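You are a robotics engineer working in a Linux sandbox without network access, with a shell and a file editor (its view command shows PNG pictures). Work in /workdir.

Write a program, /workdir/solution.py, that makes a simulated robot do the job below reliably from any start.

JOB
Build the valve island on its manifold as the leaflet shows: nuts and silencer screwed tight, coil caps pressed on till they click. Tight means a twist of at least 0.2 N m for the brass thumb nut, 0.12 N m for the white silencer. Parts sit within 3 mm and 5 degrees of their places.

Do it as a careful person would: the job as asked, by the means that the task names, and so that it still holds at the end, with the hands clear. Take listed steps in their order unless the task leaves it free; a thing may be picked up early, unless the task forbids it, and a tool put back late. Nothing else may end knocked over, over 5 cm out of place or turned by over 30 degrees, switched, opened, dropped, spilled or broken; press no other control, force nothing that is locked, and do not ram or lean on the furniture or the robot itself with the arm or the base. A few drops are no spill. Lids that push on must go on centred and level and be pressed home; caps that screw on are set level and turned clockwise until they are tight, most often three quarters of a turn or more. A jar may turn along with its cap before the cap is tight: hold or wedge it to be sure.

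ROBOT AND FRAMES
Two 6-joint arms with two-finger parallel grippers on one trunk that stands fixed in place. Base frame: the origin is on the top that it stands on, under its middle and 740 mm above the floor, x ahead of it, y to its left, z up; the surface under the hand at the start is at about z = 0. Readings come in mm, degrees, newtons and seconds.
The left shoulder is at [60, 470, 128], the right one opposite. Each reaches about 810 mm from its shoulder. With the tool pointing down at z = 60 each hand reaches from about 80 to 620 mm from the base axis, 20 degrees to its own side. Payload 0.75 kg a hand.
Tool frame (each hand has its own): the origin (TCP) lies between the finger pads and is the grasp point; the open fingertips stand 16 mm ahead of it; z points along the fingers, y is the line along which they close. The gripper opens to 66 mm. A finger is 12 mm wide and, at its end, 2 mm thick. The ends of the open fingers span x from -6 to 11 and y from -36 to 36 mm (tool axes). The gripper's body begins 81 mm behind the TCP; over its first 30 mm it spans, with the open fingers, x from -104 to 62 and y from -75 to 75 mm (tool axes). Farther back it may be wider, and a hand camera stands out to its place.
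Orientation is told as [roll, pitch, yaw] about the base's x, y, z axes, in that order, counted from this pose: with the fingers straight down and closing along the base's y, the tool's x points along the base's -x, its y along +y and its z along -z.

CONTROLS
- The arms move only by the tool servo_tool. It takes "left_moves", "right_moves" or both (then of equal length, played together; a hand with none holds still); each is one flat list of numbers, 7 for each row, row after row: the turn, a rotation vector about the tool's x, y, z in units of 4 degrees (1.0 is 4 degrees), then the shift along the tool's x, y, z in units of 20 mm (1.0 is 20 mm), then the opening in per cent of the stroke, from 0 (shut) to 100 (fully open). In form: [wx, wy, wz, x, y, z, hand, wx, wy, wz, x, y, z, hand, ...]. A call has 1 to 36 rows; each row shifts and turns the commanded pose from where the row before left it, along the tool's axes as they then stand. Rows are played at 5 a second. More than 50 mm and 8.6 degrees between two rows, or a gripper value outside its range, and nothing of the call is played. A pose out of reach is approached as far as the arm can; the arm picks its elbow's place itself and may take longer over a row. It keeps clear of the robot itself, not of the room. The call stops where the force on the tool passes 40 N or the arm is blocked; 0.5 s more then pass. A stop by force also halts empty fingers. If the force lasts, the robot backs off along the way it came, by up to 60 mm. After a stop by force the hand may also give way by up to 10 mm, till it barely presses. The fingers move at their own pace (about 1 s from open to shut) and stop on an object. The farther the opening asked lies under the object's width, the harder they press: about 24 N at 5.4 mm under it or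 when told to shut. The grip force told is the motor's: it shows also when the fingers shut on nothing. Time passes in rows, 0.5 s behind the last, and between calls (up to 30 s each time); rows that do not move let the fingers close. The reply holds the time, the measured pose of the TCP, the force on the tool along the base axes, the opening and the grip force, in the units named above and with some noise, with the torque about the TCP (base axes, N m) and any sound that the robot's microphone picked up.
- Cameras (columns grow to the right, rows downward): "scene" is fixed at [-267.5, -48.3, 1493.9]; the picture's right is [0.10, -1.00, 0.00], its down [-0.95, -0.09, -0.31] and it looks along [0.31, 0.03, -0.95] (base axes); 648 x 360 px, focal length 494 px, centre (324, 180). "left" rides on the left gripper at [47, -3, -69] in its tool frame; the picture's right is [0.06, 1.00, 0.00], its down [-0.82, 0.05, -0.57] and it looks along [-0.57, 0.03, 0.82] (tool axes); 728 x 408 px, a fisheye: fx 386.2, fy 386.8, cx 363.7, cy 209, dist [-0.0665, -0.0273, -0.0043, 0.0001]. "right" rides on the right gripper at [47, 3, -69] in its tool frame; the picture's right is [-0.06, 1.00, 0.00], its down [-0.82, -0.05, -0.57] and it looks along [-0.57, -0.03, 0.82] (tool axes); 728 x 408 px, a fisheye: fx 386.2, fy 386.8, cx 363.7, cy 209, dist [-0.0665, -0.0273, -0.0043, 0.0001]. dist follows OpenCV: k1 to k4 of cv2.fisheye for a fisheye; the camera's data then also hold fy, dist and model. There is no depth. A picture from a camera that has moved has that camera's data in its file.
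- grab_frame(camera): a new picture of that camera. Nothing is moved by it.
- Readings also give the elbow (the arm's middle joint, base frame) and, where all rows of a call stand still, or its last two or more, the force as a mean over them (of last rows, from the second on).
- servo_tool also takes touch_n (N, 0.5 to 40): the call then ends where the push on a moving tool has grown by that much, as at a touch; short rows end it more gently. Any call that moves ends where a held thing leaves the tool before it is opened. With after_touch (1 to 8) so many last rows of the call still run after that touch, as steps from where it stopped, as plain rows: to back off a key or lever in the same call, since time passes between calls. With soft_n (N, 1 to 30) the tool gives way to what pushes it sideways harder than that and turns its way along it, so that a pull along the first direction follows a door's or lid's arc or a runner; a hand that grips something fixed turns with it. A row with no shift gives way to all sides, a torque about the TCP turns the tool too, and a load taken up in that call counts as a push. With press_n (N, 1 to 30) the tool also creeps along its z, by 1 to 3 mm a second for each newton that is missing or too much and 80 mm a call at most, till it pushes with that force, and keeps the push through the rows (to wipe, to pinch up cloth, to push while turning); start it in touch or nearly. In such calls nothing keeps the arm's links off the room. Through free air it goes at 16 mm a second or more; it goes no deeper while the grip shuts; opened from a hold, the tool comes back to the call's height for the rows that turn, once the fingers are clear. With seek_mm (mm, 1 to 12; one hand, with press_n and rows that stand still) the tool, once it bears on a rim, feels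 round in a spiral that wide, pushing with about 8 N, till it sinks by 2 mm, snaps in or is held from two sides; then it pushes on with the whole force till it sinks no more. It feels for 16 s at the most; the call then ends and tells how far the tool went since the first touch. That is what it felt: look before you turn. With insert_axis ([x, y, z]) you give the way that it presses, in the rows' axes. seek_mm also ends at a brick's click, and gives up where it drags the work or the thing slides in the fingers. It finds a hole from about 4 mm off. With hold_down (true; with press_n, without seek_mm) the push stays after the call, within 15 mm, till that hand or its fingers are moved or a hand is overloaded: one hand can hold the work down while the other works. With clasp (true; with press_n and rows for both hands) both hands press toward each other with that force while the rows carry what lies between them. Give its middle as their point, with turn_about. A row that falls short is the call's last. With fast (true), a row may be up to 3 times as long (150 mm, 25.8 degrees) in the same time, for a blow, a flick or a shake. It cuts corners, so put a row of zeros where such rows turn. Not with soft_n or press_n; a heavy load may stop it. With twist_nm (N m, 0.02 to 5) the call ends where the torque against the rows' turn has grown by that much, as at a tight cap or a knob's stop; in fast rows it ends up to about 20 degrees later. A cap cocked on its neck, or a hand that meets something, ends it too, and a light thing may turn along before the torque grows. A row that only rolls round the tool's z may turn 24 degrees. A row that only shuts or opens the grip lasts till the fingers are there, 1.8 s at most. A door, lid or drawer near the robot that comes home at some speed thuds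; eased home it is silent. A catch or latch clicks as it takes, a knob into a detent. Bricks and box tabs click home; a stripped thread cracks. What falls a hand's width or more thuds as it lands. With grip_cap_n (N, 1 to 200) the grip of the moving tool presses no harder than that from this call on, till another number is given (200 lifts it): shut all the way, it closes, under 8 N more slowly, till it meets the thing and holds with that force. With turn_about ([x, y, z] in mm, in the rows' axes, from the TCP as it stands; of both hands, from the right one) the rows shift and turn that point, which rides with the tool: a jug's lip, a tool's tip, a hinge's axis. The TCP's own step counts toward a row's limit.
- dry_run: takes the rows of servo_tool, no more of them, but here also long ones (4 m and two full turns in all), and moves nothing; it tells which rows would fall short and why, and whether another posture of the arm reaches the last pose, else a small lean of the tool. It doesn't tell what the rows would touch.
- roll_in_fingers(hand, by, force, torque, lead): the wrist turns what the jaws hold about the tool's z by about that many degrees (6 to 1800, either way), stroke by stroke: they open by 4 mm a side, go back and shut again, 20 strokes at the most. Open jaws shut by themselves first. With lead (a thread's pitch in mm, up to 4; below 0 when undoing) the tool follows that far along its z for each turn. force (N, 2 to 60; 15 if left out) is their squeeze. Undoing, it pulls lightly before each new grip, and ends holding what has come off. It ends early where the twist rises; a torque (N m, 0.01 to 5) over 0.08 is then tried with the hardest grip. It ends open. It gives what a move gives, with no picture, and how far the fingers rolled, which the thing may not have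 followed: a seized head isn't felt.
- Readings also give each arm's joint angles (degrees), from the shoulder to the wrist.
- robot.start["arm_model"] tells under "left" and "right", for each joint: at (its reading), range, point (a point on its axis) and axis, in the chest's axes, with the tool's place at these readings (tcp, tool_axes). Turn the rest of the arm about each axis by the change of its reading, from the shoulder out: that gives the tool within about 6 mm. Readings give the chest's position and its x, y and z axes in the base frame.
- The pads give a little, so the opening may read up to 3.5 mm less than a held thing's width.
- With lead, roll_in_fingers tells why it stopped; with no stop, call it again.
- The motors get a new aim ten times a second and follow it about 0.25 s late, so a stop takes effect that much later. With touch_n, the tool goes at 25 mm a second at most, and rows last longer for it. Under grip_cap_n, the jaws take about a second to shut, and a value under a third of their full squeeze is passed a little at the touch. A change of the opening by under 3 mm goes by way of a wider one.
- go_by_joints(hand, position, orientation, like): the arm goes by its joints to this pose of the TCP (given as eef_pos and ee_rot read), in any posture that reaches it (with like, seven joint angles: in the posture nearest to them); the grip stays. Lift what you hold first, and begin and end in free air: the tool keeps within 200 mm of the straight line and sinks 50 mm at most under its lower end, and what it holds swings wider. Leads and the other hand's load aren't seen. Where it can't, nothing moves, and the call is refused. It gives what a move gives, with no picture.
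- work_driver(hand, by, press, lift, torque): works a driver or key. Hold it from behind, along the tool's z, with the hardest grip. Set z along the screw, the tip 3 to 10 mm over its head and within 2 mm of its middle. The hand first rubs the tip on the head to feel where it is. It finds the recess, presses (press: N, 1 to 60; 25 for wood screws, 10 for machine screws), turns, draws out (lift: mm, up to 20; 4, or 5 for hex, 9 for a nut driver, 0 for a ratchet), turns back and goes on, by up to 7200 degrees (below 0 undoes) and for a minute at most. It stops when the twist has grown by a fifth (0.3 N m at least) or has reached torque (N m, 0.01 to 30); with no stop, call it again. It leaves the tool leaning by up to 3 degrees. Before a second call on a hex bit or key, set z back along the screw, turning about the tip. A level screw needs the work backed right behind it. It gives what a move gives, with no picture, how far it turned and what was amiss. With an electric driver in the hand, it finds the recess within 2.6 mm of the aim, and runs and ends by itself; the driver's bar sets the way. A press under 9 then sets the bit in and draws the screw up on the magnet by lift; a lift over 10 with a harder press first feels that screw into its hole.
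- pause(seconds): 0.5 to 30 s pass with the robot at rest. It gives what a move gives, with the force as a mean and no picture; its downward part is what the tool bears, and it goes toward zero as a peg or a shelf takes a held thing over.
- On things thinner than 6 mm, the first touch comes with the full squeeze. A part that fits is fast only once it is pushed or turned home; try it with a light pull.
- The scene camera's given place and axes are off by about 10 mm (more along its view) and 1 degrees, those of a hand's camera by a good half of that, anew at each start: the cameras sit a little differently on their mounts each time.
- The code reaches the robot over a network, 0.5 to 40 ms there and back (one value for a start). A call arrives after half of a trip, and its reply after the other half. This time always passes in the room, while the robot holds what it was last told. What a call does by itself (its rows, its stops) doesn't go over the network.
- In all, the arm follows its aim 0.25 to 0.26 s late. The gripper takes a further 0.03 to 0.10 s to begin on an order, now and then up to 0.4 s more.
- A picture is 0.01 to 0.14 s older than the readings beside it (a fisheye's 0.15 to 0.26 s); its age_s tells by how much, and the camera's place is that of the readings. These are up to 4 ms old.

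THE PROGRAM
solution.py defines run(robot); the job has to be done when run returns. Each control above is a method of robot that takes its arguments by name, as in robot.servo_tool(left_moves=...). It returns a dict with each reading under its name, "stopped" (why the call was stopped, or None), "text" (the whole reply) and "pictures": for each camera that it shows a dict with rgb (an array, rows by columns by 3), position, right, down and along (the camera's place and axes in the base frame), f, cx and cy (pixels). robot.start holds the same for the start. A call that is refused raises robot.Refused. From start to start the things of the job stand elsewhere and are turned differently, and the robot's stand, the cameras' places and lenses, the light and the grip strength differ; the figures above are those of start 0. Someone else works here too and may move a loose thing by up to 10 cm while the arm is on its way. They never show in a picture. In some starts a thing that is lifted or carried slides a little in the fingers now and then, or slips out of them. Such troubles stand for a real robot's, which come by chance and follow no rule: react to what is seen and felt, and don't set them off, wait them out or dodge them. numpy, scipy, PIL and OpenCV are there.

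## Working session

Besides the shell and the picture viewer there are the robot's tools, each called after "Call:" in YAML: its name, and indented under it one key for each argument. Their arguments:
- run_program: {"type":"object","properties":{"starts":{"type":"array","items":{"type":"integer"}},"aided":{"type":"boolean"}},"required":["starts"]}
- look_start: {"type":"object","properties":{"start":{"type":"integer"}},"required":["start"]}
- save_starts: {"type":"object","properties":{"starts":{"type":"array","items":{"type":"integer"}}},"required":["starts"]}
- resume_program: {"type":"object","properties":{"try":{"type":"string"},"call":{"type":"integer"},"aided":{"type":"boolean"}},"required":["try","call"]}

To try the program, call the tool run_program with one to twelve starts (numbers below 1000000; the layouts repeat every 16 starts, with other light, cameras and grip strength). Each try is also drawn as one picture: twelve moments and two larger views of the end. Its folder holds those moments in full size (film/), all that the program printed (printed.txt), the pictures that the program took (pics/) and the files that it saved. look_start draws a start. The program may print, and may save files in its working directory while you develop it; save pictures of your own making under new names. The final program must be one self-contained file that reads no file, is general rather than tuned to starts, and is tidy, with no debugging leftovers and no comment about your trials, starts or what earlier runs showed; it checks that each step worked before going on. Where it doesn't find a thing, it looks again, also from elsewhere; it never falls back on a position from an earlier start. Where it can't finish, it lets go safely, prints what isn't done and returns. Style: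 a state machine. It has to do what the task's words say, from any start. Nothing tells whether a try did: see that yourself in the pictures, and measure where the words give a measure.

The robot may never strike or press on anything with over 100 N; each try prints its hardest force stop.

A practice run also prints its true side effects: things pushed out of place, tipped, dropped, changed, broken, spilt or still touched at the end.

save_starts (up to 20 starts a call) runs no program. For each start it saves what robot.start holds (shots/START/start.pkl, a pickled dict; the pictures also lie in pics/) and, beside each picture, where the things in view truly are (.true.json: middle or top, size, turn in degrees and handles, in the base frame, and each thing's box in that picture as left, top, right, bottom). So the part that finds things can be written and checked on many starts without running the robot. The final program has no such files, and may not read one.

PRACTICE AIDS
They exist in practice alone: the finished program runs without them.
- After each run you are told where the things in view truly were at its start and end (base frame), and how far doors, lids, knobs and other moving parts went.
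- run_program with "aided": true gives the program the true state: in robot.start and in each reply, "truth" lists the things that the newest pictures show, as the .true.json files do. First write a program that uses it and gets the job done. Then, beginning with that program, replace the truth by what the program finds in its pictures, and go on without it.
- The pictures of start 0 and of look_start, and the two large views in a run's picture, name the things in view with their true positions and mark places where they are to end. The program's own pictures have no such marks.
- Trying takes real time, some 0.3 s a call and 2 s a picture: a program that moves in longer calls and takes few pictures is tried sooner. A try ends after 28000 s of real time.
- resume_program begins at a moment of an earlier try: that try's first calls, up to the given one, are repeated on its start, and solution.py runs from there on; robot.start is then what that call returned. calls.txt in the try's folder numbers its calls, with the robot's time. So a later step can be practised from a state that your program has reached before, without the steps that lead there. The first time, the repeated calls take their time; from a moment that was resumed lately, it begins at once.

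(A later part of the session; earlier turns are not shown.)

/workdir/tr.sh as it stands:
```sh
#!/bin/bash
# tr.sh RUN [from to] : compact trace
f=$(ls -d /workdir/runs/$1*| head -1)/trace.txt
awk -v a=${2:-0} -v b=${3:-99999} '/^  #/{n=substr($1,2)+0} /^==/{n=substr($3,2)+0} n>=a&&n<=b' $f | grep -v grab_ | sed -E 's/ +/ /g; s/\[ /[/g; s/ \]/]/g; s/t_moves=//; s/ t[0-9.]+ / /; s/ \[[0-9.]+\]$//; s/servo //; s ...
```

```bash
cd /workdir && cat logs.py t11.py | head -80; W=150 ./tr.sh 017_start1 512 556 | sed 's/\[.stops so far.*//' 
```

```text
import pickle,glob,sys,numpy as np
sys.path.insert(0,'/workdir/src')
from a_geometry import *
np.set_printoptions(precision=2,suppress=True,linewidth=220)
def log(run):
    f=open(glob.glob(f'/workdir/runs/{run}*')[0]+'/log.pks','rb'); L=[]
    while True:
        try: L.append(pickle.load(f))
        except EOFError: return L
import cv2,json
def shots(run):
    """call number -> (side, picture data, width)"""
    d=glob.glob(f'/workdir/runs/{run}*')[0]; F=sorted(f for f in glob.glob(d+'/pics/*.png')); out={}; w={}
    J={f:json.load(open(f[:-3]+'json')) for f in F}; used=set()
    for n,name,kw,r,A in log(run):
        for h in SHOULDERS: w[h]=r.get(h+'_width',w.get(h))
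        if name=='grab_frame':
            h=kw['camera']; p=dict(r['pictures'][h])
            c=[f for f in F if f not in used and f.endswith(h+'.png') and '/000_' not in f and np.abs(np.array(J[f].get('position',J[f].get('pos',[0,0,0])))-p['position']).max()<.11]
            if c: used.add(c[0]); p['rgb']=cv2.imread(c[0])[...,::-1].copy(); out[n]=h,p,w[h]
    return out
from logs import *
from dev import *
from c_vision import *
import fake,re
m=fake.load(); m.REC[:]=[None]
def job_of(run,call): return m._U(open(glob.glob(f'/workdir/runs/{run}*')[0]+f'/st/{call:04d}.pkl','rb')).load()[0]
def views(run,call,what):
    """pictures of a run with the best fitted pose of that kind, from the trace"""
    job=job_of(run,call); S=shots(run); out={}; n=0
    for l in open(glob.glob(f'/workdir/runs/{run}*')[0]+'/trace.txt'):
        if l.startswith('  #'): n=int(l.split()[0][1:])
        x=re.match(r'\s+fit '+what+r' s([\d.]+) n\d+ at \[([^]]*)\] tilt ([\d.]+)',l)
        if x and n in S and n>=call:
            v=list(map(float,x[2].split())); s=float(x[1])-.05*float(x[3])
            if n not in out or out[n][0]<s:
                h,d,w=S[n]; cal=next(a for a in job.arms if a.side==h).calibration
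                out[n]=s,cal.picture(d,w),shift(*v[:3])@turn(2,v[3]*DEG)
    return out
def crop(p,sh,T,c=(0,0,8),s=4,r=150):
    im=draw(p,[(sh,T)] if sh else [],s); u=(p.project(apply(T,c))*s).astype(int); y=np.clip(u[1]-r,0,408*s-2*r); x=np.clip(u[0]-r,0,728*s-2*r); return im[y:y+2*r,x:x+2*r]
if __name__=='__main__':
    V=views('014_start1',69,'brass nut'); print({k:round(v[0],2) for k,v in V.items()})
    save('a',tile([crop(p,None,T,s=3,r=180) for s,p,T in V.values()][:8],4))
 #512 r 3 [-21.8 -120.4 90.9] e[0.9 -0.6 0.9] w33.4 g0.0 F[-2.5, -2.2, -1.5] T-0.03 
== screw @512 brass nut[-22. -120.] part [-21.2 -119.83 69.07 -179.67]
 #513 r 2 [-19.7 -121. 89.7] e[2.3 -1. 0.7] w33.4 g0.1 F[-2.5, -3.0, -0.3] T-0.03 
 #514 r 11 [-19.3 -120.7 89.9] e[2.7 -0.7 0.9] w33.4 g0.1 F[-1.4, -3.1, -0.5] T0.01 
 #515 r 3 p_cap_n=200.0 [-20.1 -119.4 90.] e[1.9 0.6 1.] w24.5 g23.5 F[-2.1, -1.5, -0.8] T-0.01 
 #516 r 13 [-23.5 -117.5 89.4] e[-1.5 2.5 0.4] w24.4 g22.8 F[-4.7, -2.0, 1.1] T-0.02 
 #517 r 3 [-20.1 -120.4 89.3] e[1.9 -0.4 0.3] w34.4 g0.1 F[-3.4, -2.3, -0.1] T0.01 
 #518 r 13 [-18.7 -120.9 89.5] e[3.3 -0.9 0.5] w34.4 g0.1 F[-3.3, -3.7, -1.0] T-0.02 
 #519 r 3 p_cap_n=200.0 [-19.6 -119. 89.5] e[2.4 1. 0.5] w24.6 g22.9 F[-2.7, -1.7, 0.1] T-0.00 
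 #520 r 13 [-23.9 -117. 88.7] e[-1.9 3. -0.3] w24.4 g22.9 F[-2.6, -1.3, 0.2] T0.01 
 #521 r 3 [-19.5 -119.8 88.8] e[2.5 0.2 -0.2] w34.6 g0.1 F[-0.3, 0.2, -0.1] T-0.00 
 #522 r 13 [-18.6 -120.6 89.2] e[3.4 -0.6 0.2] w34.6 g0.1 F[1.0, 1.2, 1.5] T-0.00 
 #523 r 3 p_cap_n=200.0 [-20. -119.3 88.9] e[2. 0.7 -0.1] w24.2 g23.2 F[-1.3, -1.1, 0.2] T-0.03 
 #524 r 13 [-23.5 -117.3 88.3] e[-1.5 2.7 -0.7] w24.4 g22.9 F[-1.2, 1.3, 0.7] T-0.01 
 #525 r 3 [-20.5 -119.8 88.4] e[1.5 0.2 -0.6] w34.4 g0.2 F[0.1, -0.4, 0.5] T-0.02 
 #526 r 13 [-19.2 -120.7 88.5] e[2.8 -0.7 -0.5] w34.4 g0.1 F[-1.0, -0.9, -1.2] T-0.01 
 #527 r 3 p_cap_n=200.0 [-20.7 -119.1 88.6] e[1.3 0.9 -0.4] w24.7 g23.0 F[-1.4, 0.6, 0.1] T0.02 
 #528 r 13 [-23.3 -117.5 88.] e[-1.3 2.5 -1.] w24.2 g22.9 F[-3.2, -0.3, 0.4] T0.05 
 #529 r 3 [-20. -120.1 87.8] e[2. -0.1 -1.2] w34.6 g0.2 F[1.0, 0.1, 0.0] T-0.03 
 #530 r 13 [-18.4 -120.2 88.7] e[3.6 -0.2 -0.3] w34.6 g0.0 F[-0.7, -1.1, -2.2] T0.03 
 #531 r 3 p_cap_n=200.0 [-19.4 -118.9 89.] e[2.6 1.1 -0.] w24.6 g23.3 F[-1.2, -0.1, -0.3] T-0.05 
 #532 r 13 [-23.4 -117.5 87.7] e[-1.4 2.5 -1.3] w24.6 g23.4 F[-1.7, 0.9, 0.7] T0.03 
 #533 r 3 [-20.1 -119.9 87.7] e[1.9 0.1 -1.3] w34.4 g0.1 F[-0.1, 0.6, -0.1] T-0.02 
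 #534 r 13 [-18.7 -120.8 88.1] e[3.3 -0.8 -0.9] w34.4 g0.0 F[-1.8, -0.5, 0.1] T0.01 
 #535 r 3 p_cap_n=200.0 [-20. -118.9 88.4] e[2. 1.1 -0.6] w24.2 g23.1 F[-3.3, -1.6, -0.3] T-0.02 
 #536 r 13 [-23.1 -117.7 87.5] e[-1.1 2.3 -1.5] w24.3 g22.8 F[-0.3, 2.6, 2.0] T0.04 
 #537 r 3 [-20. -119.9 87.3] e[2. 0.1 -1.7] w34.3 g0.0 F[-0.1, 0.5, -0.1] T-0.02 
 #538 r 13 [-19.1 -120.6 88.] e[2.9 -0.6 -1.] w34.3 g0.1 F[-1.7, -0.3, -0.5] T0.01 
 #539 r 3 p_cap_n=200.0 [-20.4 -119.2 88.2] e[1.6 0.8 -0.8] w24.8 g22.8 F[-3.0, -1.8, -0.4] T-0.04 
 #540 r 13 [-23.4 -117.5 87.4] e[-1.4 2.5 -1.6] w24.2 g22.9 F[-3.6, 0.6, -0.5] T-0.02 
 #541 r 3 [-19.3 -120.8 87.6] e[2.7 -0.8 -1.4] w34.5 g0.0 F[-0.4, -0.2, 0.2] T-0.02 
 #542 r 13 [-18.5 -120.7 88.] e[3.5 -0.7 -1.] w34.5 g0.1 F[1.8, 1.4, 0.2] T-0.05 
 #543 r 3 p_cap_n=200.0 [-20.5 -119.2 87.9] e[1.5 0.8 -1.1] w24.5 g22.9 F[-0.8, -1.0, -0.5] T-0.01 
 #544 r 13 [-23.5 -117.3 87.4] e[-1.5 2.7 -1.6] w24.3 g23.2 F[-0.5, 1.5, 2.2] T0.01 
 #545 r 3 [-20.2 -119.6 87.3] e[1.8 0.4 -1.7] w34.3 g0.0 F[0.2, -1.0, -0.7] T-0.00 
 #546 r 13 [-19.1 -120.2 87.9] e[2.9 -0.2 -1.1] w34.3 g0.0 F[0.7, 1.4, -0.2] T-0.03 
 #547 r 3 p_cap_n=200.0 [-20.2 -119.2 87.8] e[1.8 0.8 -1.2] w24.6 g23.5 F[-1.8, -0.9, -0.1] T-0.03 
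 #548 r 13 [-23.4 -117.3 87.4] e[-1.4 2.7 -1.6] w24.3 g23.1 F[-0.2, 3.2, 0.6] T0.02 
 #549 r 3 [-19.6 -120.7 87.2] e[2.4 -0.7 -1.8] w34.2 g0.1 F[1.2, 0.0, 0.4] T0.01 
 #550 r 13 [-18.7 -121.4 87.5] e[3.3 -1.4 -1.5] w34.2 g0.0 F[-1.8, -1.4, -1.5] T0.00 
 #551 r 3 p_cap_n=200.0 [-20.1 -119.3 87.6] e[1.9 0.7 -1.4] w24.6 g23.0 F[0.3, 0.6, -0.7] T-0.03 
 #552 r 13 [-27.8 -136.1 88.2] e[-5.8 -16.1 -0.8] w0.0 g16.6 F[0.1, -0.8, 2.2] T0.01 
 #553 go_by r [-27. -136.8 88.3] e[0.8 -0.7 0.1] w0.0 g16.2 F[-0.7, -0.8, -1.0] T-0.06 
!! screw Trouble('stopped in row 8 (right hand): the force on the tool passed its limit at 45 N (the readings are from after the stop); the commanded 
== recover @553 brass nut[-22. -120.] part [-21.2 -119.83 69.07 -179.67]
 #554 r 3 [-26.8 -136.9 88.6] e[1. -0.8 0.4] w8.1 g0.2 F[0.1, -0.1, -1.9] T-0.02 
 #555 r 8 [-25.6 -136.8 129.7] e[2.1 -0.7 1.5] w8.1 g0.2 F[-0.8, 0.7, -4.1] T-0.02 
== check @555 brass nut[-22. -120.] part [-21.2 -119.83 69.07 -179.67]
 fit group s0.78 n742 at [0.1 -0.97 -0.18 0.08] tilt 0.1 d [0.06 0.01 0.08 0.1 -0.97 -0.18]
 fit brass nut s0.78 n49 at [-22.24 -120.32 66.64 -179.92] tilt 0.2 d [0.26 0.12 -0. 0.51 -0.75 -0.06]
 fit brass nut s0.60 n43 at [-20.85 -118.59 61.78 -179.92] tilt 0.2 d [-0.16 -0.01 0. -0.13 -0.23 0.32]
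== screw @556 brass nut[-22. -120.] part [-21.2 -119.83 69.07 -179.67]
```

```bash
cd /workdir && grep -h "twist\|ist_nm" runs/015_start1/trace.txt runs/016_start2/trace.txt | sed -E 's/ +/ /g' | cut -c1-330 | head -30; grep -h "roll_" runs/014_start*/trace.txt | sed -E 's/ +/ /g' | cut -c1-420 | head
```

```text
 #139 servo l t_moves=14 wist_nm=0.06 [-21.6 120. 91.3] e[-0.6 -1.3 2.4] w25.1 g8.9 F[-1.3, 0.2, 0.0] t323.6 [4.1]
 #144 servo l t_moves=14 wist_nm=0.06 [-20.6 119.7 92.1] e[ 0.4 -1.6 3.2] w24.5 g8.7 F[-0.2, 0.2, -0.6] t336.2 [5.5]
 #149 servo l t_moves=14 wist_nm=0.06 [-21.7 119.8 91.3] e[-0.7 -1.5 2.4] w24.8 g9.2 F[-0.3, -0.5, 0.3] t349.0 [4.3]
 #154 servo l t_moves=14 wist_nm=0.06 [-21. 119.6 91. ] e[ 0. -1.7 2.1] w25.4 g8.5 F[0.2, 0.0, 0.5] t361.4 [3.7]
 #159 servo l t_moves=14 wist_nm=0.06 [-21.2 119.8 91.2] e[-0.2 -1.5 2.3] w25.3 g8.7 F[-1.0, 1.6, -0.4] t374.6 [4.2]
 #164 servo l t_moves=14 wist_nm=0.06 [-21.9 119.9 91.8] e[-0.9 -1.3 2.9] w24.9 g8.9 F[-0.9, 1.1, -0.2] t385.1 [2.9]
 #87 servo r t_moves=14 wist_nm=0.06 [ 26.8 -119.6 76.5] e[0.3 0.3 0.1] w21.6 g9.6 F[1.3, 2.4, 0.4] t192.4 [4.0]
 #92 servo r t_moves=14 wist_nm=0.06 [ 26.9 -119.7 75.7] e[ 0.4 0.2 -0.7] w21.9 g8.7 F[2.8, 2.7, -0.1] t204.5 [3.4]
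 #97 servo r t_moves=14 wist_nm=0.06 [ 27.2 -119.5 76.2] e[ 0.7 0.4 -0.1] w21.9 g7.1 F[5.3, 3.3, 2.2] t217.1 [4.8]
 #102 servo r t_moves=14 wist_nm=0.06 [ 27.1 -120.2 75.9] e[ 0.6 -0.3 -0.5] w21.9 g7.5 F[-2.1, -1.5, -0.5] t228.6 ['stopped in row 14 (right hand): the torque grew by the amount asked; the commanded pose is now the measured one'] [3.7]
 #136 roll_ l by=1080 force=15 torque=0.30000000000000004 lead=1.0 [-22.2 120.4 90.4] e[-1.2 -0.9 1.6] w59.1 g0.0 F[-2.3, 0.9, -1.1] t375.3 ['fingers rolled: 495.0', 'strokes: 8'] [32.6]
 #137 roll_ l by=1080 force=15 torque=0.30000000000000004 lead=1.0 [-21.5 119.7 87. ] e[ 0.7 -0.7 -3.4] w24.6 g12.7 F[1.4, -1.8, 0.3] t423.9 ['fingers rolled: 165.0', 'strokes: 5', 'stopped: the arm has no room for the strokes'] [26.2]
 #138 roll_ l by=1080 force=15 torque=0.30000000000000004 lead=1.0 [-20.2 120.4 73.3] e[ 1.2 0.7 -13.8] w65.6 g0.0 F[-1.5, 3.6, 1.5] t486.0 ['fingers rolled: 61.0', 'strokes: 2'] [29.5]
 #139 roll_ l by=1080 force=15 torque=0.30000000000000004 lead=1.0 [-22.9 116.9 54.5] e[ -2.7 -3.5 -18.8] w31.0 g13.4 F[-0.2, 0.0, 4.0] t539.3 ['fingers rolled: 3.0', 'strokes: 3', 'stopped: the arm has no room for the strokes'] [24.6]
 #84 roll_ r by=1080 force=15 torque=0.18 lead=1.3 [ 27.5 -121.2 72.3] e[ 1. -1.4 -4. ] w65.6 g0.0 F[0.2, 0.2, 1.6] t243.1 ['fingers rolled: 640.0', 'strokes: 5'] [31.2]
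 #85 roll_ r by=1080 force=15 torque=0.18 lead=1.3 [ 32.4 -121.9 59.4] e[ 4.9 -0.7 -12.9] w65.8 g0.0 F[4.2, 2.7, -0.2] t336.3 ['fingers rolled: 447.0', 'strokes: 5'] [46.5]
 #86 roll_ r by=1080 force=15 torque=0.18 lead=1.3 [ 26.9 -118.7 59.4] e[-5.5 3.2 -0.1] w35.5 g0.0 F[-2.4, -1.6, -0.3] t365.5 ['fingers rolled: 6.0', 'strokes: 3', 'stopped: the twist at the wrist rose to the torque asked for'] [14.7]
```

```bash
cd /workdir && grep  "^==\|^!!\|found" runs/017_start2/trace.txt | sed -E 's/ +/ /g; s/real [0-9]+ cpu [0-9]+//' | cut -c1-150 | sed -n '1,12p;44,75p'
```

```text
== calibrate @0  seal plate[ 0. 72.] part 
== survey @62  seal plate[ 0. 72.] part 
 found seal plate [ 60. 226. 14. -0.] [ 58. 392. 12. 1.] [ 63. 275. 7. 4.] [ 60. 334. 10. 1.] 1.4s
 found blue valve [ 79. 499. 3. -42.] [-126. 296. -0. 43.] 1.7s
 found coil cap [ -87. -137. 0. -0.] [ 115. -107. 1. -0.] [ 18. -342. -0. 0.] [-140. -296. -1. 0.] 1.4s
 found brass nut [ 75. -202. 0. 0.] [ -41. -265. 1. -0.] 1.5s
 found clamp bar [-138. 18. 8. 92.] 8.3s
 found coil [-258. -67. 1. 86.] [ 185. -387. 1. 92.] [ 40. -277. 2. 119.] [ -63. -374. -1. 37.] 12.1s
 found silencer [ 101. -292. 1. -0.] 1.4s
 found silver valve [-206. 187. 0. 173.] [141. -74. -1. 59.] 4.0s
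== choose @100  seal plate[ 0. 72.] part 
== approach @100  seal plate[ 0. 72.] part [ 59.95 225.67 13.96 -0.23]
== check @226  silver valve[ 0. 24.] part [ 0.2 23.67 35.89 -0.01]
== choose @227  silver valve[ 0. -24.] part 
!! choose Trouble('no silver valve can be taken')
== recover @227  silver valve[ 0. -24.] part [141.39 -73.75 -1.38 58.77]
== search @229  silver valve[ 0. -24.] part [141.39 -73.75 -1.38 58.77]
 found silver valve [140. 116. 0. -89.] 1.6s
== choose @240  silver valve[ 0. -24.] part [139.87 116.37 0.28 -89.35]
!! choose Trouble('no silver valve can be taken')
== recover @240  silver valve[ 0. -24.] part [139.87 116.37 0.28 -89.35]
== search @242  silver valve[ 0. -24.] part [139.87 116.37 0.28 -89.35]
 found silver valve [ 40. 190. 0. 29.] 2.4s
== choose @253  silver valve[ 0. -24.] part [ 40.09 190. 0.21 29.26]
== approach @253  silver valve[ 0. -24.] part [ 40.09 190. 0.21 29.26]
== search @256  silver valve[ 0. -24.] part [ 40.09 190. 0.21 29.26]
 found silver valve [-104. 151. -1. 93.] 3.5s
== choose @265  silver valve[ 0. -24.] part [-103.86 150.83 -1.03 92.85]
== approach @265  silver valve[ 0. -24.] part [-103.86 150.83 -1.03 92.85]
== search @268  silver valve[ 0. -24.] part [-103.86 150.83 -1.03 92.85]
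 found silver valve [-87. -32. 1. 3.] 3.0s
== choose @277  silver valve[ 0. -24.] part [-87.25 -32.44 0.7 2.78]
== approach @277  silver valve[ 0. -24.] part [-87.25 -32.44 0.7 2.78]
== search @282  silver valve[ 0. -24.] part [-87.25 -32.44 0.7 2.78]
 found silver valve [ 57. 51. -1. -116.] 3.3s
== choose @291  silver valve[ 0. -24.] part [ 56.58 50.64 -0.53 -116.46]
!! choose Trouble('no silver valve can be taken')
== recover @291  silver valve[ 0. -24.] part [ 56.58 50.64 -0.53 -116.46]
== search @293  silver valve[ 0. -24.] part [ 56.58 50.64 -0.53 -116.46]
 found silver valve [ 65. -114. -1. -107.] 3.2s
== choose @304  silver valve[ 0. -24.] part [ 65.45 -113.99 -1.14 -106.86]
!! choose Trouble('no silver valve can be taken')
== recover @304  silver valve[ 0. -24.] part [ 65.45 -113.99 -1.14 -106.86]
== search @306  silver valve[ 0. -24.] part [ 65.45 -113.99 -1.14 -106.86]
```

```bash
cd /workdir && grep  "^==\|^!!\|found" runs/017_start6/trace.txt | sed -E 's/ +/ /g; s/real [0-9]+ cpu [0-9]+//' | cut -c1-120 | awk '/clamp bar\[/{f=1} f' | grep -v "choose\|== pick" | head -90
```

```text
== approach @258  clamp bar[-22. 0.] part [-133.83 17.87 8.23 90.05]
== mount @271  clamp bar[-22. 0.] part [-133.56 17.94 7.79 90.16]
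== check @284  clamp bar[-22. 0.] part [-21.32 -0.76 58.93 90.18]
== approach @285  brass nut[-22. 120.] part [-215.9 -160.77 -0.23 -0. ]
== mount @293  brass nut[-22. 120.] part [-215.82 -160.85 -0.27 -0. ]
== screw @304  brass nut[-22. 120.] part [-21.46 120.15 71.92 30.75]
== check @346  brass nut[-22. 120.] part [-21.46 120.15 71.92 30.75]
== approach @347  brass nut[ -22. -120.] part [ 61.63 -115.71 -0.08 0. ]
== mount @359  brass nut[ -22. -120.] part [ 61.56 -116.66 -1.56 -0. ]
== screw @368  brass nut[ -22. -120.] part [ -21.38 -119.83 71.92 179.89]
== check @407  brass nut[ -22. -120.] part [ -21.38 -119.83 71.92 179.89]
== approach @408  silencer[ 27. -120.] part [-160.17 -244.72 1.86 -0. ]
== mount @417  silencer[ 27. -120.] part [-159.62 -244.23 -0.18 -0. ]
== screw @427  silencer[ 27. -120.] part [ 27.76 -120.11 27.39 0.04]
== check @449  silencer[ 27. -120.] part [ 27.76 -120.11 27.39 0.04]
== approach @450  coil[17. 72.] part [ -0.65 -227.26 0.51 -20.15]
== put_down @458  coil[17. 72.] part [ 2.99 -219.55 -0.25 -19.15]
== approach @464  coil[17. 72.] part [-171.27 -47.94 0. 29.91]
== mount @475  coil[17. 72.] part [-171.67 -49.33 -0.6 29.89]
== check @490  coil[17. 72.] part [16.59 72.69 58.59 0.38]
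== approach @491  coil[17. 24.] part [ 70.11 -250.35 -1.4 75.9 ]
== put_down @501  coil[17. 24.] part [ 69.75 -251.32 -0.54 76.42]
== approach @507  coil[17. 24.] part [-168.08 -46.74 0. 29.85]
== mount @517  coil[17. 24.] part [-168.06 -47.47 -1.29 29.75]
== check @532  coil[17. 24.] part [16.78 25.23 58.46 -0.01]
== approach @533  coil[ 17. -24.] part [ -57.44 -320.37 -0.81 96.14]
== mount @543  coil[ 17. -24.] part [ -57.58 -320.85 -0.79 96.26]
!! mount Trouble('the coil does not go on')
== recover @578  coil[ 17. -24.] part [ -57.58 -320.85 -0.79 96.26]
== put_down @579  coil[ 17. -24.] part [ -57.58 -320.85 -0.79 96.26]
== approach @585  coil[ 17. -24.] part [-168.78 -46.36 0. 30.32]
== mount @595  coil[ 17. -24.] part [-167.62 -46.61 -0.76 30.09]
== check @621  coil[ 17. -24.] part [ 17.19 -23.29 58.56 -0.2 ]
== approach @622  coil[ 17. -72.] part [-248.38 -411.76 0.24 -179.36]
== search @627  coil[ 17. -72.] part [-248.38 -411.76 0.24 -179.36]
== approach @633  coil[ 17. -72.] part [-248.55 -410.98 -0.34 -179.01]
== search @636  coil[ 17. -72.] part [-248.55 -410.98 -0.34 -179.01]
== approach @642  coil[ 17. -72.] part [-248.44 -411.03 -0.28 -178.2 ]
== search @645  coil[ 17. -72.] part [-248.44 -411.03 -0.28 -178.2 ]
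== approach @651  coil[ 17. -72.] part [-248.34 -411.3 -0.12 -177.68]
== approach @654  coil[ 17. -72.] part [-247.66 -409.9 -0.06 0.12]
== approach @657  coil[ 17. -72.] part [-248.35 -410.58 -0.05 174.79]
!! pick Trouble('the fingers cannot get down beside the coil')
== recover @665  coil[ 17. -72.] part [-248.31 -410.71 0.45 -178.14]
== search @667  coil[ 17. -72.] part [-248.31 -410.71 0.45 -178.14]
== approach @673  coil[ 17. -72.] part [-248.51 -410.98 -0.13 -179.63]
== search @676  coil[ 17. -72.] part [-248.51 -410.98 -0.13 -179.63]
== approach @682  coil[ 17. -72.] part [-248.56 -410.89 -0.33 -179.08]
== search @685  coil[ 17. -72.] part [-248.56 -410.89 -0.33 -179.08]
== approach @691  coil[ 17. -72.] part [-248.44 -411.23 -0.24 -179.34]
== search @694  coil[ 17. -72.] part [-248.44 -411.23 -0.24 -179.34]
== approach @700  coil[ 17. -72.] part [-248.62 -410.68 -0.47 -179.54]
== search @703  coil[ 17. -72.] part [-248.62 -410.68 -0.47 -179.54]
== approach @709  coil[ 17. -72.] part [-248.55 -411.26 -0.27 -179.42]
== search @712  coil[ 17. -72.] part [-248.55 -411.26 -0.27 -179.42]
== approach @718  coil[ 17. -72.] part [-248.54 -411.05 -0.23 -179.06]
== search @721  coil[ 17. -72.] part [-248.54 -411.05 -0.23 -179.06]
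== approach @727  coil[ 17. -72.] part [-248.66 -411.02 -0.28 -179.47]
== search @730  coil[ 17. -72.] part [-248.66 -411.02 -0.28 -179.47]
== approach @736  coil[ 17. -72.] part [-248.77 -410.81 -0.24 -179.36]
== search @739  coil[ 17. -72.] part [-248.77 -410.81 -0.24 -179.36]
== approach @745  coil[ 17. -72.] part [-248.63 -411. -0.33 -179.09]
== search @748  coil[ 17. -72.] part [-248.63 -411. -0.33 -179.09]
== approach @754  coil[ 17. -72.] part [-248.28 -411.1 -0.37 -179.89]
== search @757  coil[ 17. -72.] part [-248.28 -411.1 -0.37 -179.89]
== approach @763  coil[ 17. -72.] part [-248.64 -410.87 -0.44 -179.06]
== search @766  coil[ 17. -72.] part [-248.64 -410.87 -0.44 -179.06]
== approach @772  coil[ 17. -72.] part [-248.43 -411.1 -0.13 -179.89]
== search @775  coil[ 17. -72.] part [-248.43 -411.1 -0.13 -179.89]
== approach @781  coil[ 17. -72.] part [-248.57 -410.97 -0.36 -179.27]
== search @784  coil[ 17. -72.] part [-248.57 -410.97 -0.36 -179.27]
== approach @790  coil[ 17. -72.] part [-248.42 -410.99 -0.27 -179.43]
== search @793  coil[ 17. -72.] part [-248.42 -410.99 -0.27 -179.43]
== finish @799  coil[ 17. -72.] part [-248.68 -411.01 -0.07 -179.62]
```

```bash
cd /workdir && W=170 ./tr.sh 017_start6 543 578 | grep -v "fit coil" | head -70; ls runs/017_start6/dbg | tr '\n' ' ' | cut -c1-2000 | tail -c 500
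```

```text
 #543 r 6 [-57. -327.8 55.9] e[0.1 0.4 2.6] w25.0 g32.9 F[0.4, -0.1, -4.6] T-0.03
== mount @543 coil[17. -24.] part [-57.58 -320.85 -0.79 96.26]
 #544 r 36 [-35.6 -19.4 116.3] e[-45.9 4.6 -27.] w25.0 g32.8 F[-5.4, -9.8, -1.9] T-0.03
 #545 r 5 [11.1 -24.3 138.8] e[0.8 -0.3 -4.5] w25.0 g33.5 F[2.4, 4.9, 1.9] T-0.04
 fit group s0.53 n2533 at [0.09 -0.57 -0.33 0.] tilt 0.1 d [-0.13 -0.04 0. 0.09 -0.57 -0.33]
 #547 r 8 [10.1 -21.8 130.8] e[0.2 2.5 -0.5] w25.0 g33.1 F[5.7, 12.4, 1.6] T-0.04
 #548 r 9 [9.7 -23.8 129.5] e[-0.3 0.6 -1.8] w25.0 g32.6 F[5.7, 12.0, 0.6] T0.00
 #549 r 9 [10.7 -24.1 128.6] e[0.7 0.3 -2.7] w25.0 g32.7 F[7.6, 13.1, 1.0] T-0.00
 #550 r 9 [9.8 -23.6 126.5] e[-0.2 0.8 -4.8] w25.0 g33.2 F[6.3, 14.6, 0.3] T0.01
 landed [10.04 -24.41 131.33] [-0.2 -0.41 -0.39 -1.97 -0.84 4.4] sag [0.18 1.26 -0.68 0.38 0.95 -0.19]
 #551 r 3 [9.8 -23.7 125.5] e[-0.3 0.7 1.1] w25.0 g32.4 F[5.8, 11.7, 3.4] T0.00
 #552 r 4 [9.7 -23.8 125.3] e[-0.3 0.6 9.2] w25.0 g33.1 F[3.5, 8.4, 7.7] T-0.00
 fit group s0.54 n1802 at [0.16 -0.61 -0.42 -0.01] tilt 0.1 d [-0.05 -0.03 -0.01 0.16 -0.61 -0.42]
 #554 r 4 press_n=12 seek_mm=4 [7.4 -25.5 107.6] e[-2.6 -1.1 -8.6] w25.0 g32.9 F[-3.3, -4.9, -0.1] T-0.03 ['the right tool went since the first touch: [-2.5, -1.9, -17.9]
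 #555 go_by r [7.6 -25.2 107.3] e[0.2 0.3 -0.3] w25.0 g32.7 F[2.0, 6.0, 4.8] T-0.03
 #556 r 7 [6.7 -26.5 131.1] e[-0.6 -1. -9.5] w25.0 g33.0 F[-0.1, 2.1, -3.2] T-0.03
 fit group s0.52 n1875 at [-0.11 -0.35 -0.04 -0.] tilt 0.1 d [-0.06 -0.05 -0. -0.11 -0.35 -0.04]
 #558 r 8 [11.2 -25.8 126.1] e[1.5 -1.4 -5.4] w25.0 g32.5 F[5.9, 12.2, 1.3] T-0.05
 #559 r 9 [11.6 -26. 127.3] e[1.9 -1.7 -4.2] w25.0 g32.7 F[1.2, 0.9, -2.9] T-0.02
 #560 r 9 [11. -24.7 127.] e[1.3 -0.4 -4.5] w25.0 g33.1 F[5.9, 12.7, 0.4] T-0.02
 #561 r 9 [9.9 -25. 125.9] e[0.2 -0.6 -5.5] w25.0 g33.0 F[6.2, 13.6, 2.0] T0.01
 landed [9.76 -24.39 131.47] [-0.26 -0.01 -0.14 -1.88 0.61 5.2] sag [0.07 1.33 -0.2 0.33 0.6 -0.09]
 #562 r 3 [10. -24.7 125.4] e[0.2 -0.3 0.9] w25.0 g33.2 F[5.7, 12.2, 3.4] T0.01
 #563 r 4 [10.2 -24.3 125.5] e[0.5 0. 9.] w25.0 g33.0 F[3.7, 9.5, 7.6] T0.02
 fit group s0.53 n1720 at [0.13 -0.6 -0.44 -0.01] tilt 0.1 d [-0.08 -0.04 -0.01 0.13 -0.6 -0.44]
 #565 r 4 press_n=12 seek_mm=4 [13.4 -23.3 125.8] e[3.7 1.1 9.4] w25.0 g33.4 F[-1.6, 3.2, 15.5] T0.02 ['the right tool went since the first touch: [3.2, 0.9, 0.3]']
 #566 go_by r [13.6 -22.9 125.9] e[0.2 0.4 0.1] w25.0 g33.4 F[0.3, 0.8, 1.0] T0.01
 #567 r 4 [12.8 -23.9 134.] e[-0.5 -0.7 -6.5] w25.0 g32.8 F[-4.6, -8.5, -3.0] T0.01
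 fit group s0.60 n1536 at [-0.1 -0.8 -0.34 -0.] tilt 0.1 d [-0.1 -0.04 -0. -0.1 -0.8 -0.34]
 #569 r 8 [11. -25.3 132.3] e[1.3 -0.6 1.6] w25.0 g33.1 F[3.8, 9.7, 0.8] T0.00
 #570 r 9 [9.8 -25.5 129.9] e[0.2 -0.8 -0.7] w25.0 g33.5 F[4.7, 10.4, 1.1] T0.04
 #571 r 9 [8.9 -24.1 131.4] e[-0.8 0.6 0.8] w25.0 g33.5 F[3.9, 9.1, 1.1] T0.00
 #572 r 9 [9.3 -26. 125.3] e[-0.3 -1.2 -5.3] w25.0 g33.2 F[5.4, 13.5, 2.4] T0.03
 landed [9.74 -24.82 131.03] [-0.16 -0.19 -0.13 -2.43 1.2 5.19] sag [0.02 1.22 -0.15 0.21 0.51 -0.14]
 #573 r 3 [9.5 -25.8 125.2] e[-0.3 -0.9 1.2] w25.0 g33.1 F[5.1, 11.0, 5.2] T0.03
 #574 r 4 [9.7 -24.6 125.1] e[0.1 0.2 9.4] w25.0 g33.1 F[3.8, 7.4, 8.2] T0.02
 fit group s0.52 n1751 at [0.31 -0.54 -0.42 -0.01] tilt 0.1 d [-0.11 -0.04 -0.01 0.31 -0.54 -0.42]
 #576 r 4 press_n=12 seek_mm=4 [7.9 -25.3 106.5] e[-1.8 -0.5 -9.2] w25.0 g32.9 F[-2.6, -5.9, -0.1] T-0.01 ['the right tool went since the first touch: [-2.3, -0.8, -18.7]
 #577 go_by r [7.8 -25.3 106.5] e[-0.1 -0. 0.] w25.0 g33.4 F[2.0, 4.2, 2.9] T0.03
 #578 r 7 [7.3 -25.4 134.3] e[-0.5 -0.2 -6.1] w25.0 g33.0 F[0.2, -0.5, -4.1] T-0.00
!! mount Trouble('the coil does not go on')
== recover @578 coil[17. -24.] part [-57.58 -320.85 -0.79 96.26]
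jpg 0503.jpg 0512.jpg 0519.jpg 0533.jpg 0538.jpg 0546.jpg 0553.jpg 0557.jpg 0564.jpg 0568.jpg 0575.jpg 0581.jpg 0590.jpg 0597.jpg 0604.jpg 0608.jpg 0622.jpg 0627.jpg 0633.jpg 0636.jpg 0642.jpg 0645.jpg 0651.jpg 0654.jpg 0657.jpg 0660.jpg 0673.jpg 0676.jpg 0682.jpg 0685.jpg 0691.jpg 0694.jpg 0700.jpg 0703.jpg 0709.jpg 0712.jpg 0718.jpg 0721.jpg 0727.jpg 0730.jpg 0736.jpg 0739.jpg 0745.jpg 0748.jpg 0754.jpg 0757.jpg 0763.jpg 0766.jpg 0772.jpg 0775.jpg 0781.jpg 0784.jpg 0790.jpg 0793.jpg 0799.jpg 
```

```bash
cd /workdir && cat show.py; python3 show.py 017_start6 0.7 627 633 545 553
```

```text
import sys,glob,cv2,numpy as np
run=glob.glob(f'/workdir/runs/{sys.argv[1]}*')[0]; ims=[]
sc=float(sys.argv[2]); 
for n in sys.argv[3:]:
    f=glob.glob(f'{run}/dbg/{int(n):04d}.jpg') if n[0]!='p' else glob.glob(f'{run}/pics/{int(n[1:]):03d}_*.png')
    im=cv2.imread(f[0]); im=cv2.resize(im,(int(728*sc),int(408*sc)),interpolation=cv2.INTER_AREA); ims.append(im)
k=max(1,int(1500//(728*sc)))
while len(ims)%k: ims.append(ims[0]*0)
cv2.imwrite('/workdir/v/a.png',np.vstack([np.hstack(ims[i:i+k]) for i in range(0,len(ims),k)]))Traceback (most recent call last):
  File "/workdir/show.py", line 6, in <module>
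    im=cv2.imread(f[0]); im=cv2.resize(im,(int(728*sc),int(408*sc)),interpolation=cv2.INTER_AREA); ims.append(im)
                  ~^^^
IndexError: list index out of range
```

```bash
cd /workdir && python3 show.py 017_start6 1.0 627 633 546 553; grep -A22 "== mount @543" runs/017_start6/trace.txt | sed -E 's/ +/ /g' | grep "fit coil"; W=170 ./tr.sh 017_start6 622 633 | head -40
```

```text
 fit coil s0.51 n244 at [ 17.82 -24.26 110.69 -0.04] tilt 0.8 d [-0.02 0.49 0.01 0.39 0.02 1.36]
 fit coil s0.73 n255 at [ 14.64 -24.26 107.95 -0.11] tilt 6.1 d [-0.02 0.79 -0.04 -0.17 0.02 0.21]
 fit coil s0.36 n244 at [ 14.74 -24.23 108.29 -0.03] tilt 0.5 d [-0.09 0.16 0.02 -0.83 0.05 0.17]
 fit coil s0.71 n255 at [ 17. -23.27 94.93 0.24] tilt 0.8 d [-0.11 0.07 0.04 -0.01 0.03 0.01]
 fit coil s0.71 n255 at [ 17. -23.27 94.93 0.24] tilt 0.8 d [-0.11 0.07 0.04 -0.01 0.03 0.01]
 fit coil s0.54 n168 at [ 14.49 -23.29 92.81 0.17] tilt 4.3 d [-0.02 0.07 -0.09 0.4 0. 0.5 ]
 fit group s0.67 n2272 at [0.05 0.63 0.1 0.16] tilt 0.1 d [-0.06 -0.03 0.16 0.05 0.63 0.1]
 fit coil s0.54 n367 at [16.74 -22.49 58.34 -0.] tilt 0.7 d [-0.37 0.6 -0.16 -0.34 0.77 -0.79]
 fit coil s0.41 n359 at [19.41 -22.33 53.77 -0.39] tilt 0.6 d [0.21 -0.55 -0.54 0.07 -0.57 1.39]
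== choose @622 coil[17. -72.] part 
== approach @622 coil[17. -72.] part [-248.38 -411.76 0.24 -179.36]
 #623 l 2 [21.8 -23. 128.6] e[0.9 -0. 2.6] w34.0 g0.1 F[-6.5, 8.8, -2.3] T0.02
 #624 l 16 [-99.8 370.7 279.6] e[-2.1 1.2 9.4] w65.8 g0.0 F[0.1, 0.6, -4.2] T0.02
 #625 r 2 [-96.7 -462.4 272.5] e[2.7 -0.2 1.3] w66.0 g0.0 F[0.1, 0.0, 0.5] T0.04
 #626 r 8 [-252.5 -413.2 193.6] e[1.7 -1.4 1.5] w66.0 g0.0 F[0.4, -0.5, 2.4] T-0.00
 fit coil s0.34 n223 at [-248.09 -409.55 0.32 159.55] tilt 0.2 d [0.02 -0. -2.76 -0.33 0.09 0.07]
 fit coil s0.46 n349 at [-248.5 -410.98 0.62 -88.36] tilt 0.1 d [-0.1 0.01 1. 0.43 1.08 0.37]
 fit coil s0.21 n350 at [-246.02 -410.61 0.13 -10.53] tilt 0.2 d [0.01 0.02 -2. -0.03 -0.06 -0.11]
 fit coil s0.28 n244 at [-248.66 -411.14 0.68 91.25] tilt 0.2 d [0.01 -0. 0.61 -0.59 -0.91 0.43]
== search @627 coil[17. -72.] part [-248.38 -411.76 0.24 -179.36]
 #628 r 2 [-255. -413.2 196.3] e[-0.8 -1.4 0.8] w66.0 g0.1 F[-0.7, -0.2, -2.9] T-0.02
 #629 r 11 [-378.9 -369. 110.6] e[2. -2.1 -0.4] w66.0 g0.0 F[2.8, -3.4, -0.8] T-0.01
 #631 r 2 [-379.1 -368.7 110.9] e[1.8 -1.8 -0.1] w66.0 g0.0 F[2.9, -2.6, -0.1] T-0.00
 #632 r 24 [-130.8 -540.8 141.7] e[1.1 4.5 -4.1] w66.0 g0.1 F[-2.7, 0.8, -1.7] T0.03
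 fit coil s0.80 n722 at [-248.55 -410.98 -0.34 -179.01] tilt 0.2 d [-0.08 0.05 0.34 -1.03 0.43 -0.58]
 fit coil s0.46 n735 at [-248.12 -411.03 -0.65 -86.43] tilt 0.2 d [-0.02 -0.06 2.93 -0.73 0.26 -0.89]
 fit coil s0.60 n807 at [-248.59 -411.04 -0.38 0.36] tilt 0.2 d [0.06 -0.04 -4.86 -0.26 -0.46 -0.62]
 fit coil s0.41 n791 at [-248.51 -409.51 -0.79 78.42] tilt 0.3 d [-0.07 0.07 -3.06 0.01 -1.07 -1.04]
== choose @633 coil[17. -72.] part [-248.55 -410.98 -0.34 -179.01]
== approach @633 coil[17. -72.] part [-248.55 -410.98 -0.34 -179.01]
```

View /workdir/v/a.png

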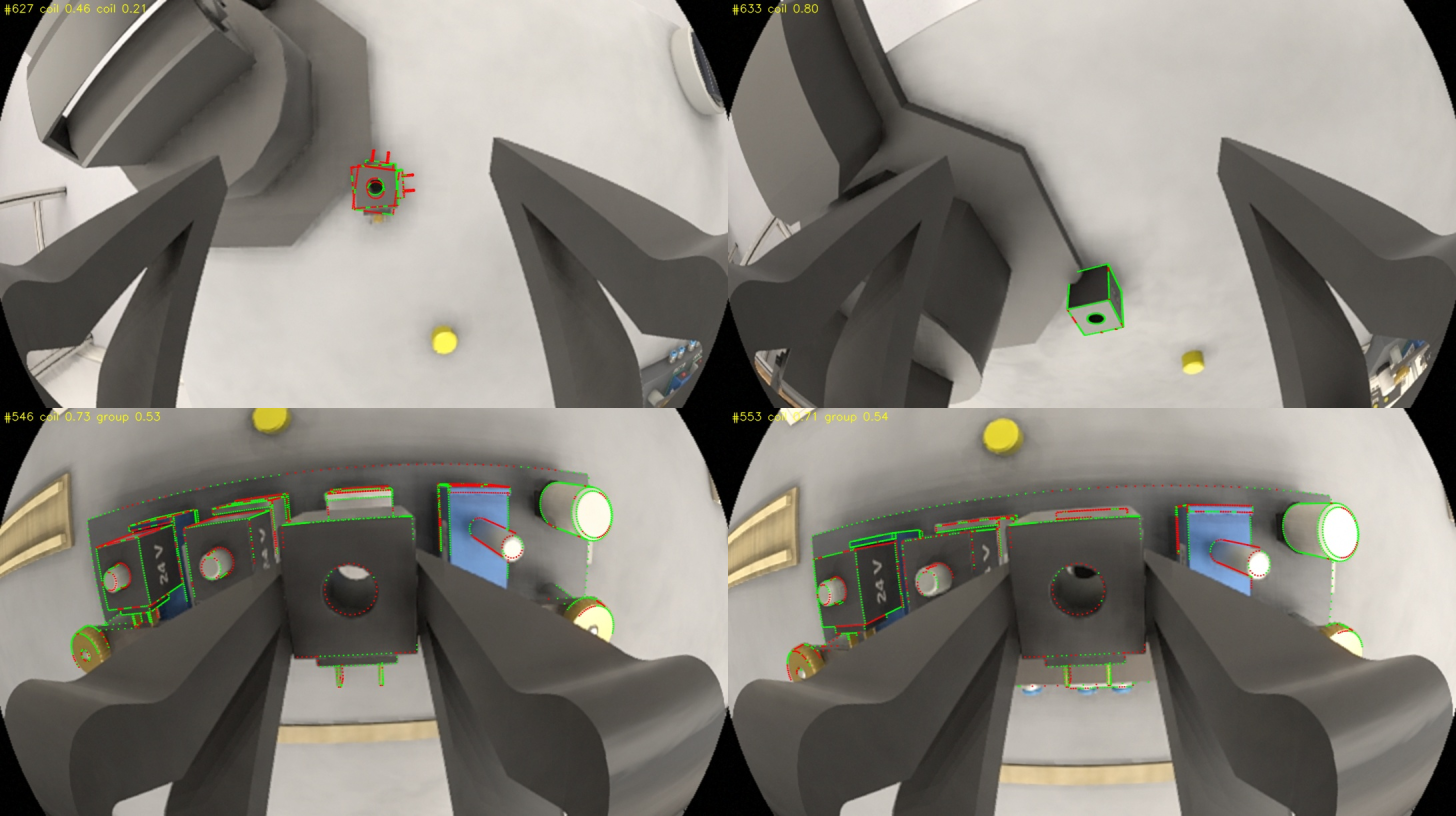

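```bash
cd /workdir && W=170 ./tr.sh 017_start6 657 667 | head -30;  grep  "^==\|^!!\|found" runs/017_start5/trace.txt | sed -E 's/ +/ /g; s/real [0-9]+ cpu [0-9]+//' | cut -c1-120 | awk '/brass nut\[/{f=1} f' | grep -v "choose\|== pick" | head -40; grep -A14 "== pick" runs/017_start2/trace.txt | tail -22 | sed -E 's/ +/ /g' | cut -c1-170
```

```text
 fit coil s0.28 n130 at [-249.05 -412.96 -0.14 -17.03] tilt 0.3 d [0.02 0. 1.18 0.79 0.82 -0.08]
 fit coil s0.28 n100 at [-250.26 -412.81 -0.1 76.96] tilt 0.3 d [0.01 -0.02 0.58 -0.26 -1.09 -0.05]
 fit coil s0.50 n54 at [-248.35 -410.58 -0.05 174.79] tilt 0.3 d [-0.01 -0.02 3.84 -1.6 -0.78 -0.]
 fit coil s0.41 n83 at [-250.5 -413.3 -0.13 -103.57] tilt 0.3 d [-0. 0.02 0.06 -0.37 0.68 -0.07]
== choose @657 coil[17. -72.] part [-248.35 -410.58 -0.05 174.79]
== approach @657 coil[17. -72.] part [-248.35 -410.58 -0.05 174.79]
 #658 r 2 [-219.2 -404.6 156.1] e[6.6 5.3 20.3] w66.0 g0.1 F[0.6, 0.8, -2.7] T-0.00
 #659 r 29 [-246.8 -406.1 204.1] e[7.4 4. 12.3] w66.0 g0.0 F[0.2, -0.1, 3.6] T0.02
 fit coil s0.62 n244 at [-248.31 -410.71 0.45 -178.14] tilt 0.3 d [-0.02 0.02 -2.1 2.27 -1.23 0.52]
 fit coil s0.26 n283 at [-250.62 -410.85 -0.07 -114.02] tilt 0.3 d [0. -0.01 -0.48 0.2 0.23 -0.01]
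 fit coil s0.30 n285 at [-246.34 -409.62 0.05 -14.1] tilt 0.3 d [0.04 0. 0.27 -0.32 -0.33 0.1]
 fit coil s0.25 n223 at [-245.32 -410.24 0.14 101.44] tilt 0.3 d [0. 0. -1.68 0.18 -0.69 0.2]
== pick @660 coil[17. -72.] part [-248.31 -410.71 0.45 -178.14]
 #661 r 3 [-235.2 -409.4 195.5] e[1.6 0.9 3.7] w42.0 g0.0 F[-2.3, -1.3, -3.3] T-0.01
 #662 r 18 [-240.7 -409.6 105.1] e[-3.9 0.7 55.8] w42.0 g0.0 F[0.8, 0.2, 3.5] T-0.00 ["right hand out of reach, approached as far as the arm can: row 9 (row 9: the arm wo
 #663 r 9 [-240.8 -409.7 105.] e[-4. 0.6 55.7] w42.0 g0.1 F[-0.7, -0.4, 3.4] T-0.01 ["right hand out of reach, approached as far as the arm can: row 1 (row 1: the arm wou
 #664 r 9 [-241.6 -411. 106.] e[-4.7 -0.6 56.7] w42.0 g0.0 F[1.2, 0.3, 4.1] T-0.00
 landed [-236.85 -410.34 49.31] [-0.9 0.7 -0.37 32.49 -0.49 -46.74] sag [-0.08 -7.34 -8.28 0.07 16.04 4.31]
 #665 r 7 [-241. -411.4 104.2] e[-4.2 -1. 76.9] w42.0 g0.1 F[-0.1, 0.1, 2.5] T0.02 ["right hand out of reach, approached as far as the arm can: row 3 (row 3: the arm woul
!! pick Trouble('the fingers cannot get down beside the coil')
== recover @665 coil[17. -72.] part [-248.31 -410.71 0.45 -178.14]
 #666 r 3 [-241.6 -411.7 103.8] e[-4.7 -1.3 76.5] w50.2 g0.0 F[0.5, 0.6, 1.7] T-0.00
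 #667 r 8 [-228.3 -403.4 135.2] e[8.6 6.9 67.9] w50.2 g0.1 F[0.0, 0.0, -3.9] T0.01
== search @667 coil[17. -72.] part [-248.31 -410.71 0.45 -178.14]
== approach @277  brass nut[-22. 120.] part [ 57.18 -287.97 -1.36 -0. ]
== put_down @288  brass nut[-22. 120.] part [ 57.27 -288.02 -1.72 -0. ]
== approach @294  brass nut[-22. 120.] part [-272.05 -15.03 0. 149.74]
== mount @305  brass nut[-22. 120.] part [-272.77 -18.92 -0.85 149.74]
== screw @313  brass nut[-22. 120.] part [-22.03 120.7 70.99 0.34]
== check @351  brass nut[-22. 120.] part [-22.03 120.7 70.99 0.34]
== approach @352  brass nut[ -22. -120.] part [ -89.69 -513.2 -2.79 -0. ]
== mount @363  brass nut[ -22. -120.] part [ -88.93 -511.79 -1.05 -0. ]
== screw @374  brass nut[ -22. -120.] part [ -21.49 -119.72 71.7 -0.28]
!! screw Trouble('the fingers missed the brass nut')
== recover @397  brass nut[ -22. -120.] part [ -21.49 -119.72 71.7 -0.28]
== check @399  brass nut[ -22. -120.] part [ -21.49 -119.72 71.7 -0.28]
== screw @400  brass nut[ -22. -120.] part [ -21.49 -119.72 71.7 -0.28]
!! screw Trouble('stopped in row 13 (right hand): the held thing left the tool; the commanded pose is now the measured o
== recover @417  brass nut[ -22. -120.] part [ -21.49 -119.72 71.7 -0.28]
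== check @419  brass nut[ -22. -120.] part [ -21.49 -119.72 71.7 -0.28]
== screw @420  brass nut[ -22. -120.] part [ -21.49 -119.72 71.7 -0.28]
!! screw Trouble('stopped in row 9 (right hand): the force on the tool passed its limit at 48 N (the readings are from a
== recover @425  brass nut[ -22. -120.] part [ -21.49 -119.72 71.7 -0.28]
== check @427  brass nut[ -22. -120.] part [ -21.49 -119.72 71.7 -0.28]
== screw @428  brass nut[ -22. -120.] part [ -21.49 -119.72 71.7 -0.28]
!! screw Trouble('stopped in row 7 (right hand): the held thing left the tool; the commanded pose is now the measured on
== recover @433  brass nut[ -22. -120.] part [ -21.49 -119.72 71.7 -0.28]
== check @435  brass nut[ -22. -120.] part [ -21.49 -119.72 71.7 -0.28]
== search @436  brass nut[ -22. -120.] part [ -21.49 -119.72 71.7 -0.28]
 found brass nut 0.4s
== survey @445  brass nut[ -22. -120.] part 
 found brass nut [ 36. 408. 0. -0.] 3.0s
== approach @483  brass nut[ -22. -120.] part [ 36.48 407.63 0.03 -0. ]
== search @486  brass nut[ -22. -120.] part [ 36.48 407.63 0.03 -0. ]
 found brass nut [ 36. 285. 0. -0.] 0.7s
== approach @495  brass nut[ -22. -120.] part [ 36.14 285.5 0.11 -0. ]
== search @498  brass nut[ -22. -120.] part [ 36.14 285.5 0.11 -0. ]
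 found brass nut [ 37. 406. -1. -0.] 0.7s
== approach @507  brass nut[ -22. -120.] part [ 37.16 406.45 -1.01 -0. ]
== search @510  brass nut[ -22. -120.] part [ 37.16 406.45 -1.01 -0. ]
 found brass nut [ 36. 278. -1. -0.] 0.7s
== approach @519  brass nut[ -22. -120.] part [ 36.24 278.11 -0.93 -0. ]
== search @522  brass nut[ -22. -120.] part [ 36.24 278.11 -0.93 -0. ]
 found brass nut [ 38. 406. -1. -0.] 0.7s
 #437 servo l t_moves=3 [-178.8 405.2 73. ] e[-1.6 8.4 47. ] w50.0 g0.1 F[1.7, -1.3, -0.6] T0.06 t800.8 [1.1]
 #438 servo l t_moves=8 [-158.5 391.8 100.9] e[18.7 -5. 34.9] w50.0 g0.1 F[-1.1, 2.8, -1.6] T-0.02 t803.0 [1.5]
== search @438 real 752 cpu 126 silver valve[ 0. -24.] part [-180.6 394.78 0.01 31.05]
 #439 servo l t_moves=4 [-146. 379.8 129.2] e[ 31.1 -17. 25.2] w50.0 g0.0 F[-2.0, 0.1, -2.1] T-0.01 t804.5 [0.9]
 #440 servo l t_moves=8 [-118.6 514.1 126. ] e[ 30.4 -25.5 18. ] w66.0 g0.1 F[-2.9, -0.3, -2.0] T-0.02 t806.6 [1.1]
 #441 grab_ l [1.5]
--
== pick @447 real 769 cpu 128 silver valve[ 0. -24.] part [-180.21 394.93 0.14 31.22]
 #448 servo l t_moves=3 [-176.2 401.8 91.2] e[ 0.6 4.8 18.6] w41.9 g0.2 F[3.9, -1.3, 0.4] T0.01 t823.6 [0.9]
 #449 servo l t_moves=9 [-183.8 406.7 84.7] e[-7. 9.7 40.6] w41.9 g0.2 F[1.4, -0.9, 0.9] T0.02 t824.5 ["left hand out of reach, approached as far as the arm can: row 2 (r
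 #450 servo l t_moves=9 [-180.8 405.3 80.3] e[-4. 8.3 36.1] w41.9 g0.0 F[3.3, -1.4, -1.1] T0.01 t825.9 ["left hand out of reach, approached as far as the arm can: row 4 (
 #451 servo l t_moves=9 [-180.7 405.1 80.2] e[-3.9 8.1 36.1] w41.9 g0.0 F[3.1, -2.4, 1.2] T0.03 t828.2 [1.2]
 landed [-176.79 397. 44.14] [ 0.01 2.59 0.91 0.88 -8.98 -36.06] sag [ -1.18 -19.68 -22.1 1.57 42.1 -1.63]
 #452 servo l t_moves=6 [-182.4 406.4 79.1] e[-5.6 9.4 53. ] w41.9 g0.0 F[1.8, -2.1, 0.6] T-0.02 t830.0 [0.9]
!! pick Trouble('the fingers cannot get down beside the silver valve')
== recover @452 real 773 cpu 128 silver valve[ 0. -24.] part [-180.21 394.93 0.14 31.22]
 #453 servo l t_moves=3 [-182.3 406.5 79.2] e[-5.5 9.5 53. ] w50.0 g0.0 F[1.6, 0.4, -0.6] T-0.01 t831.3 [0.8]
 #454 servo l t_moves=8 [-158.2 389. 95.6] e[18.6 -8. 29.5] w50.0 g0.0 F[-2.4, 1.8, -1.6] T-0.04 t833.4 [1.3]
== search @454 real 775 cpu 128 silver valve[ 0. -24.] part [-180.21 394.93 0.14 31.22]
 #455 servo l t_moves=4 [-140.5 375.5 117. ] e[ 36.3 -21.5 13. ] w50.0 g0.0 F[-2.3, 1.3, -2.0] T-0.01 t834.9 [0.8]
 #456 servo l t_moves=8 [-116.4 487.5 113.8] e[ 32.5 -52.4 5.5] w66.0 g0.1 F[-1.9, -1.1, -1.6] T0.04 t837.0 [1.1]
 #457 grab_ l [1.5]
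```

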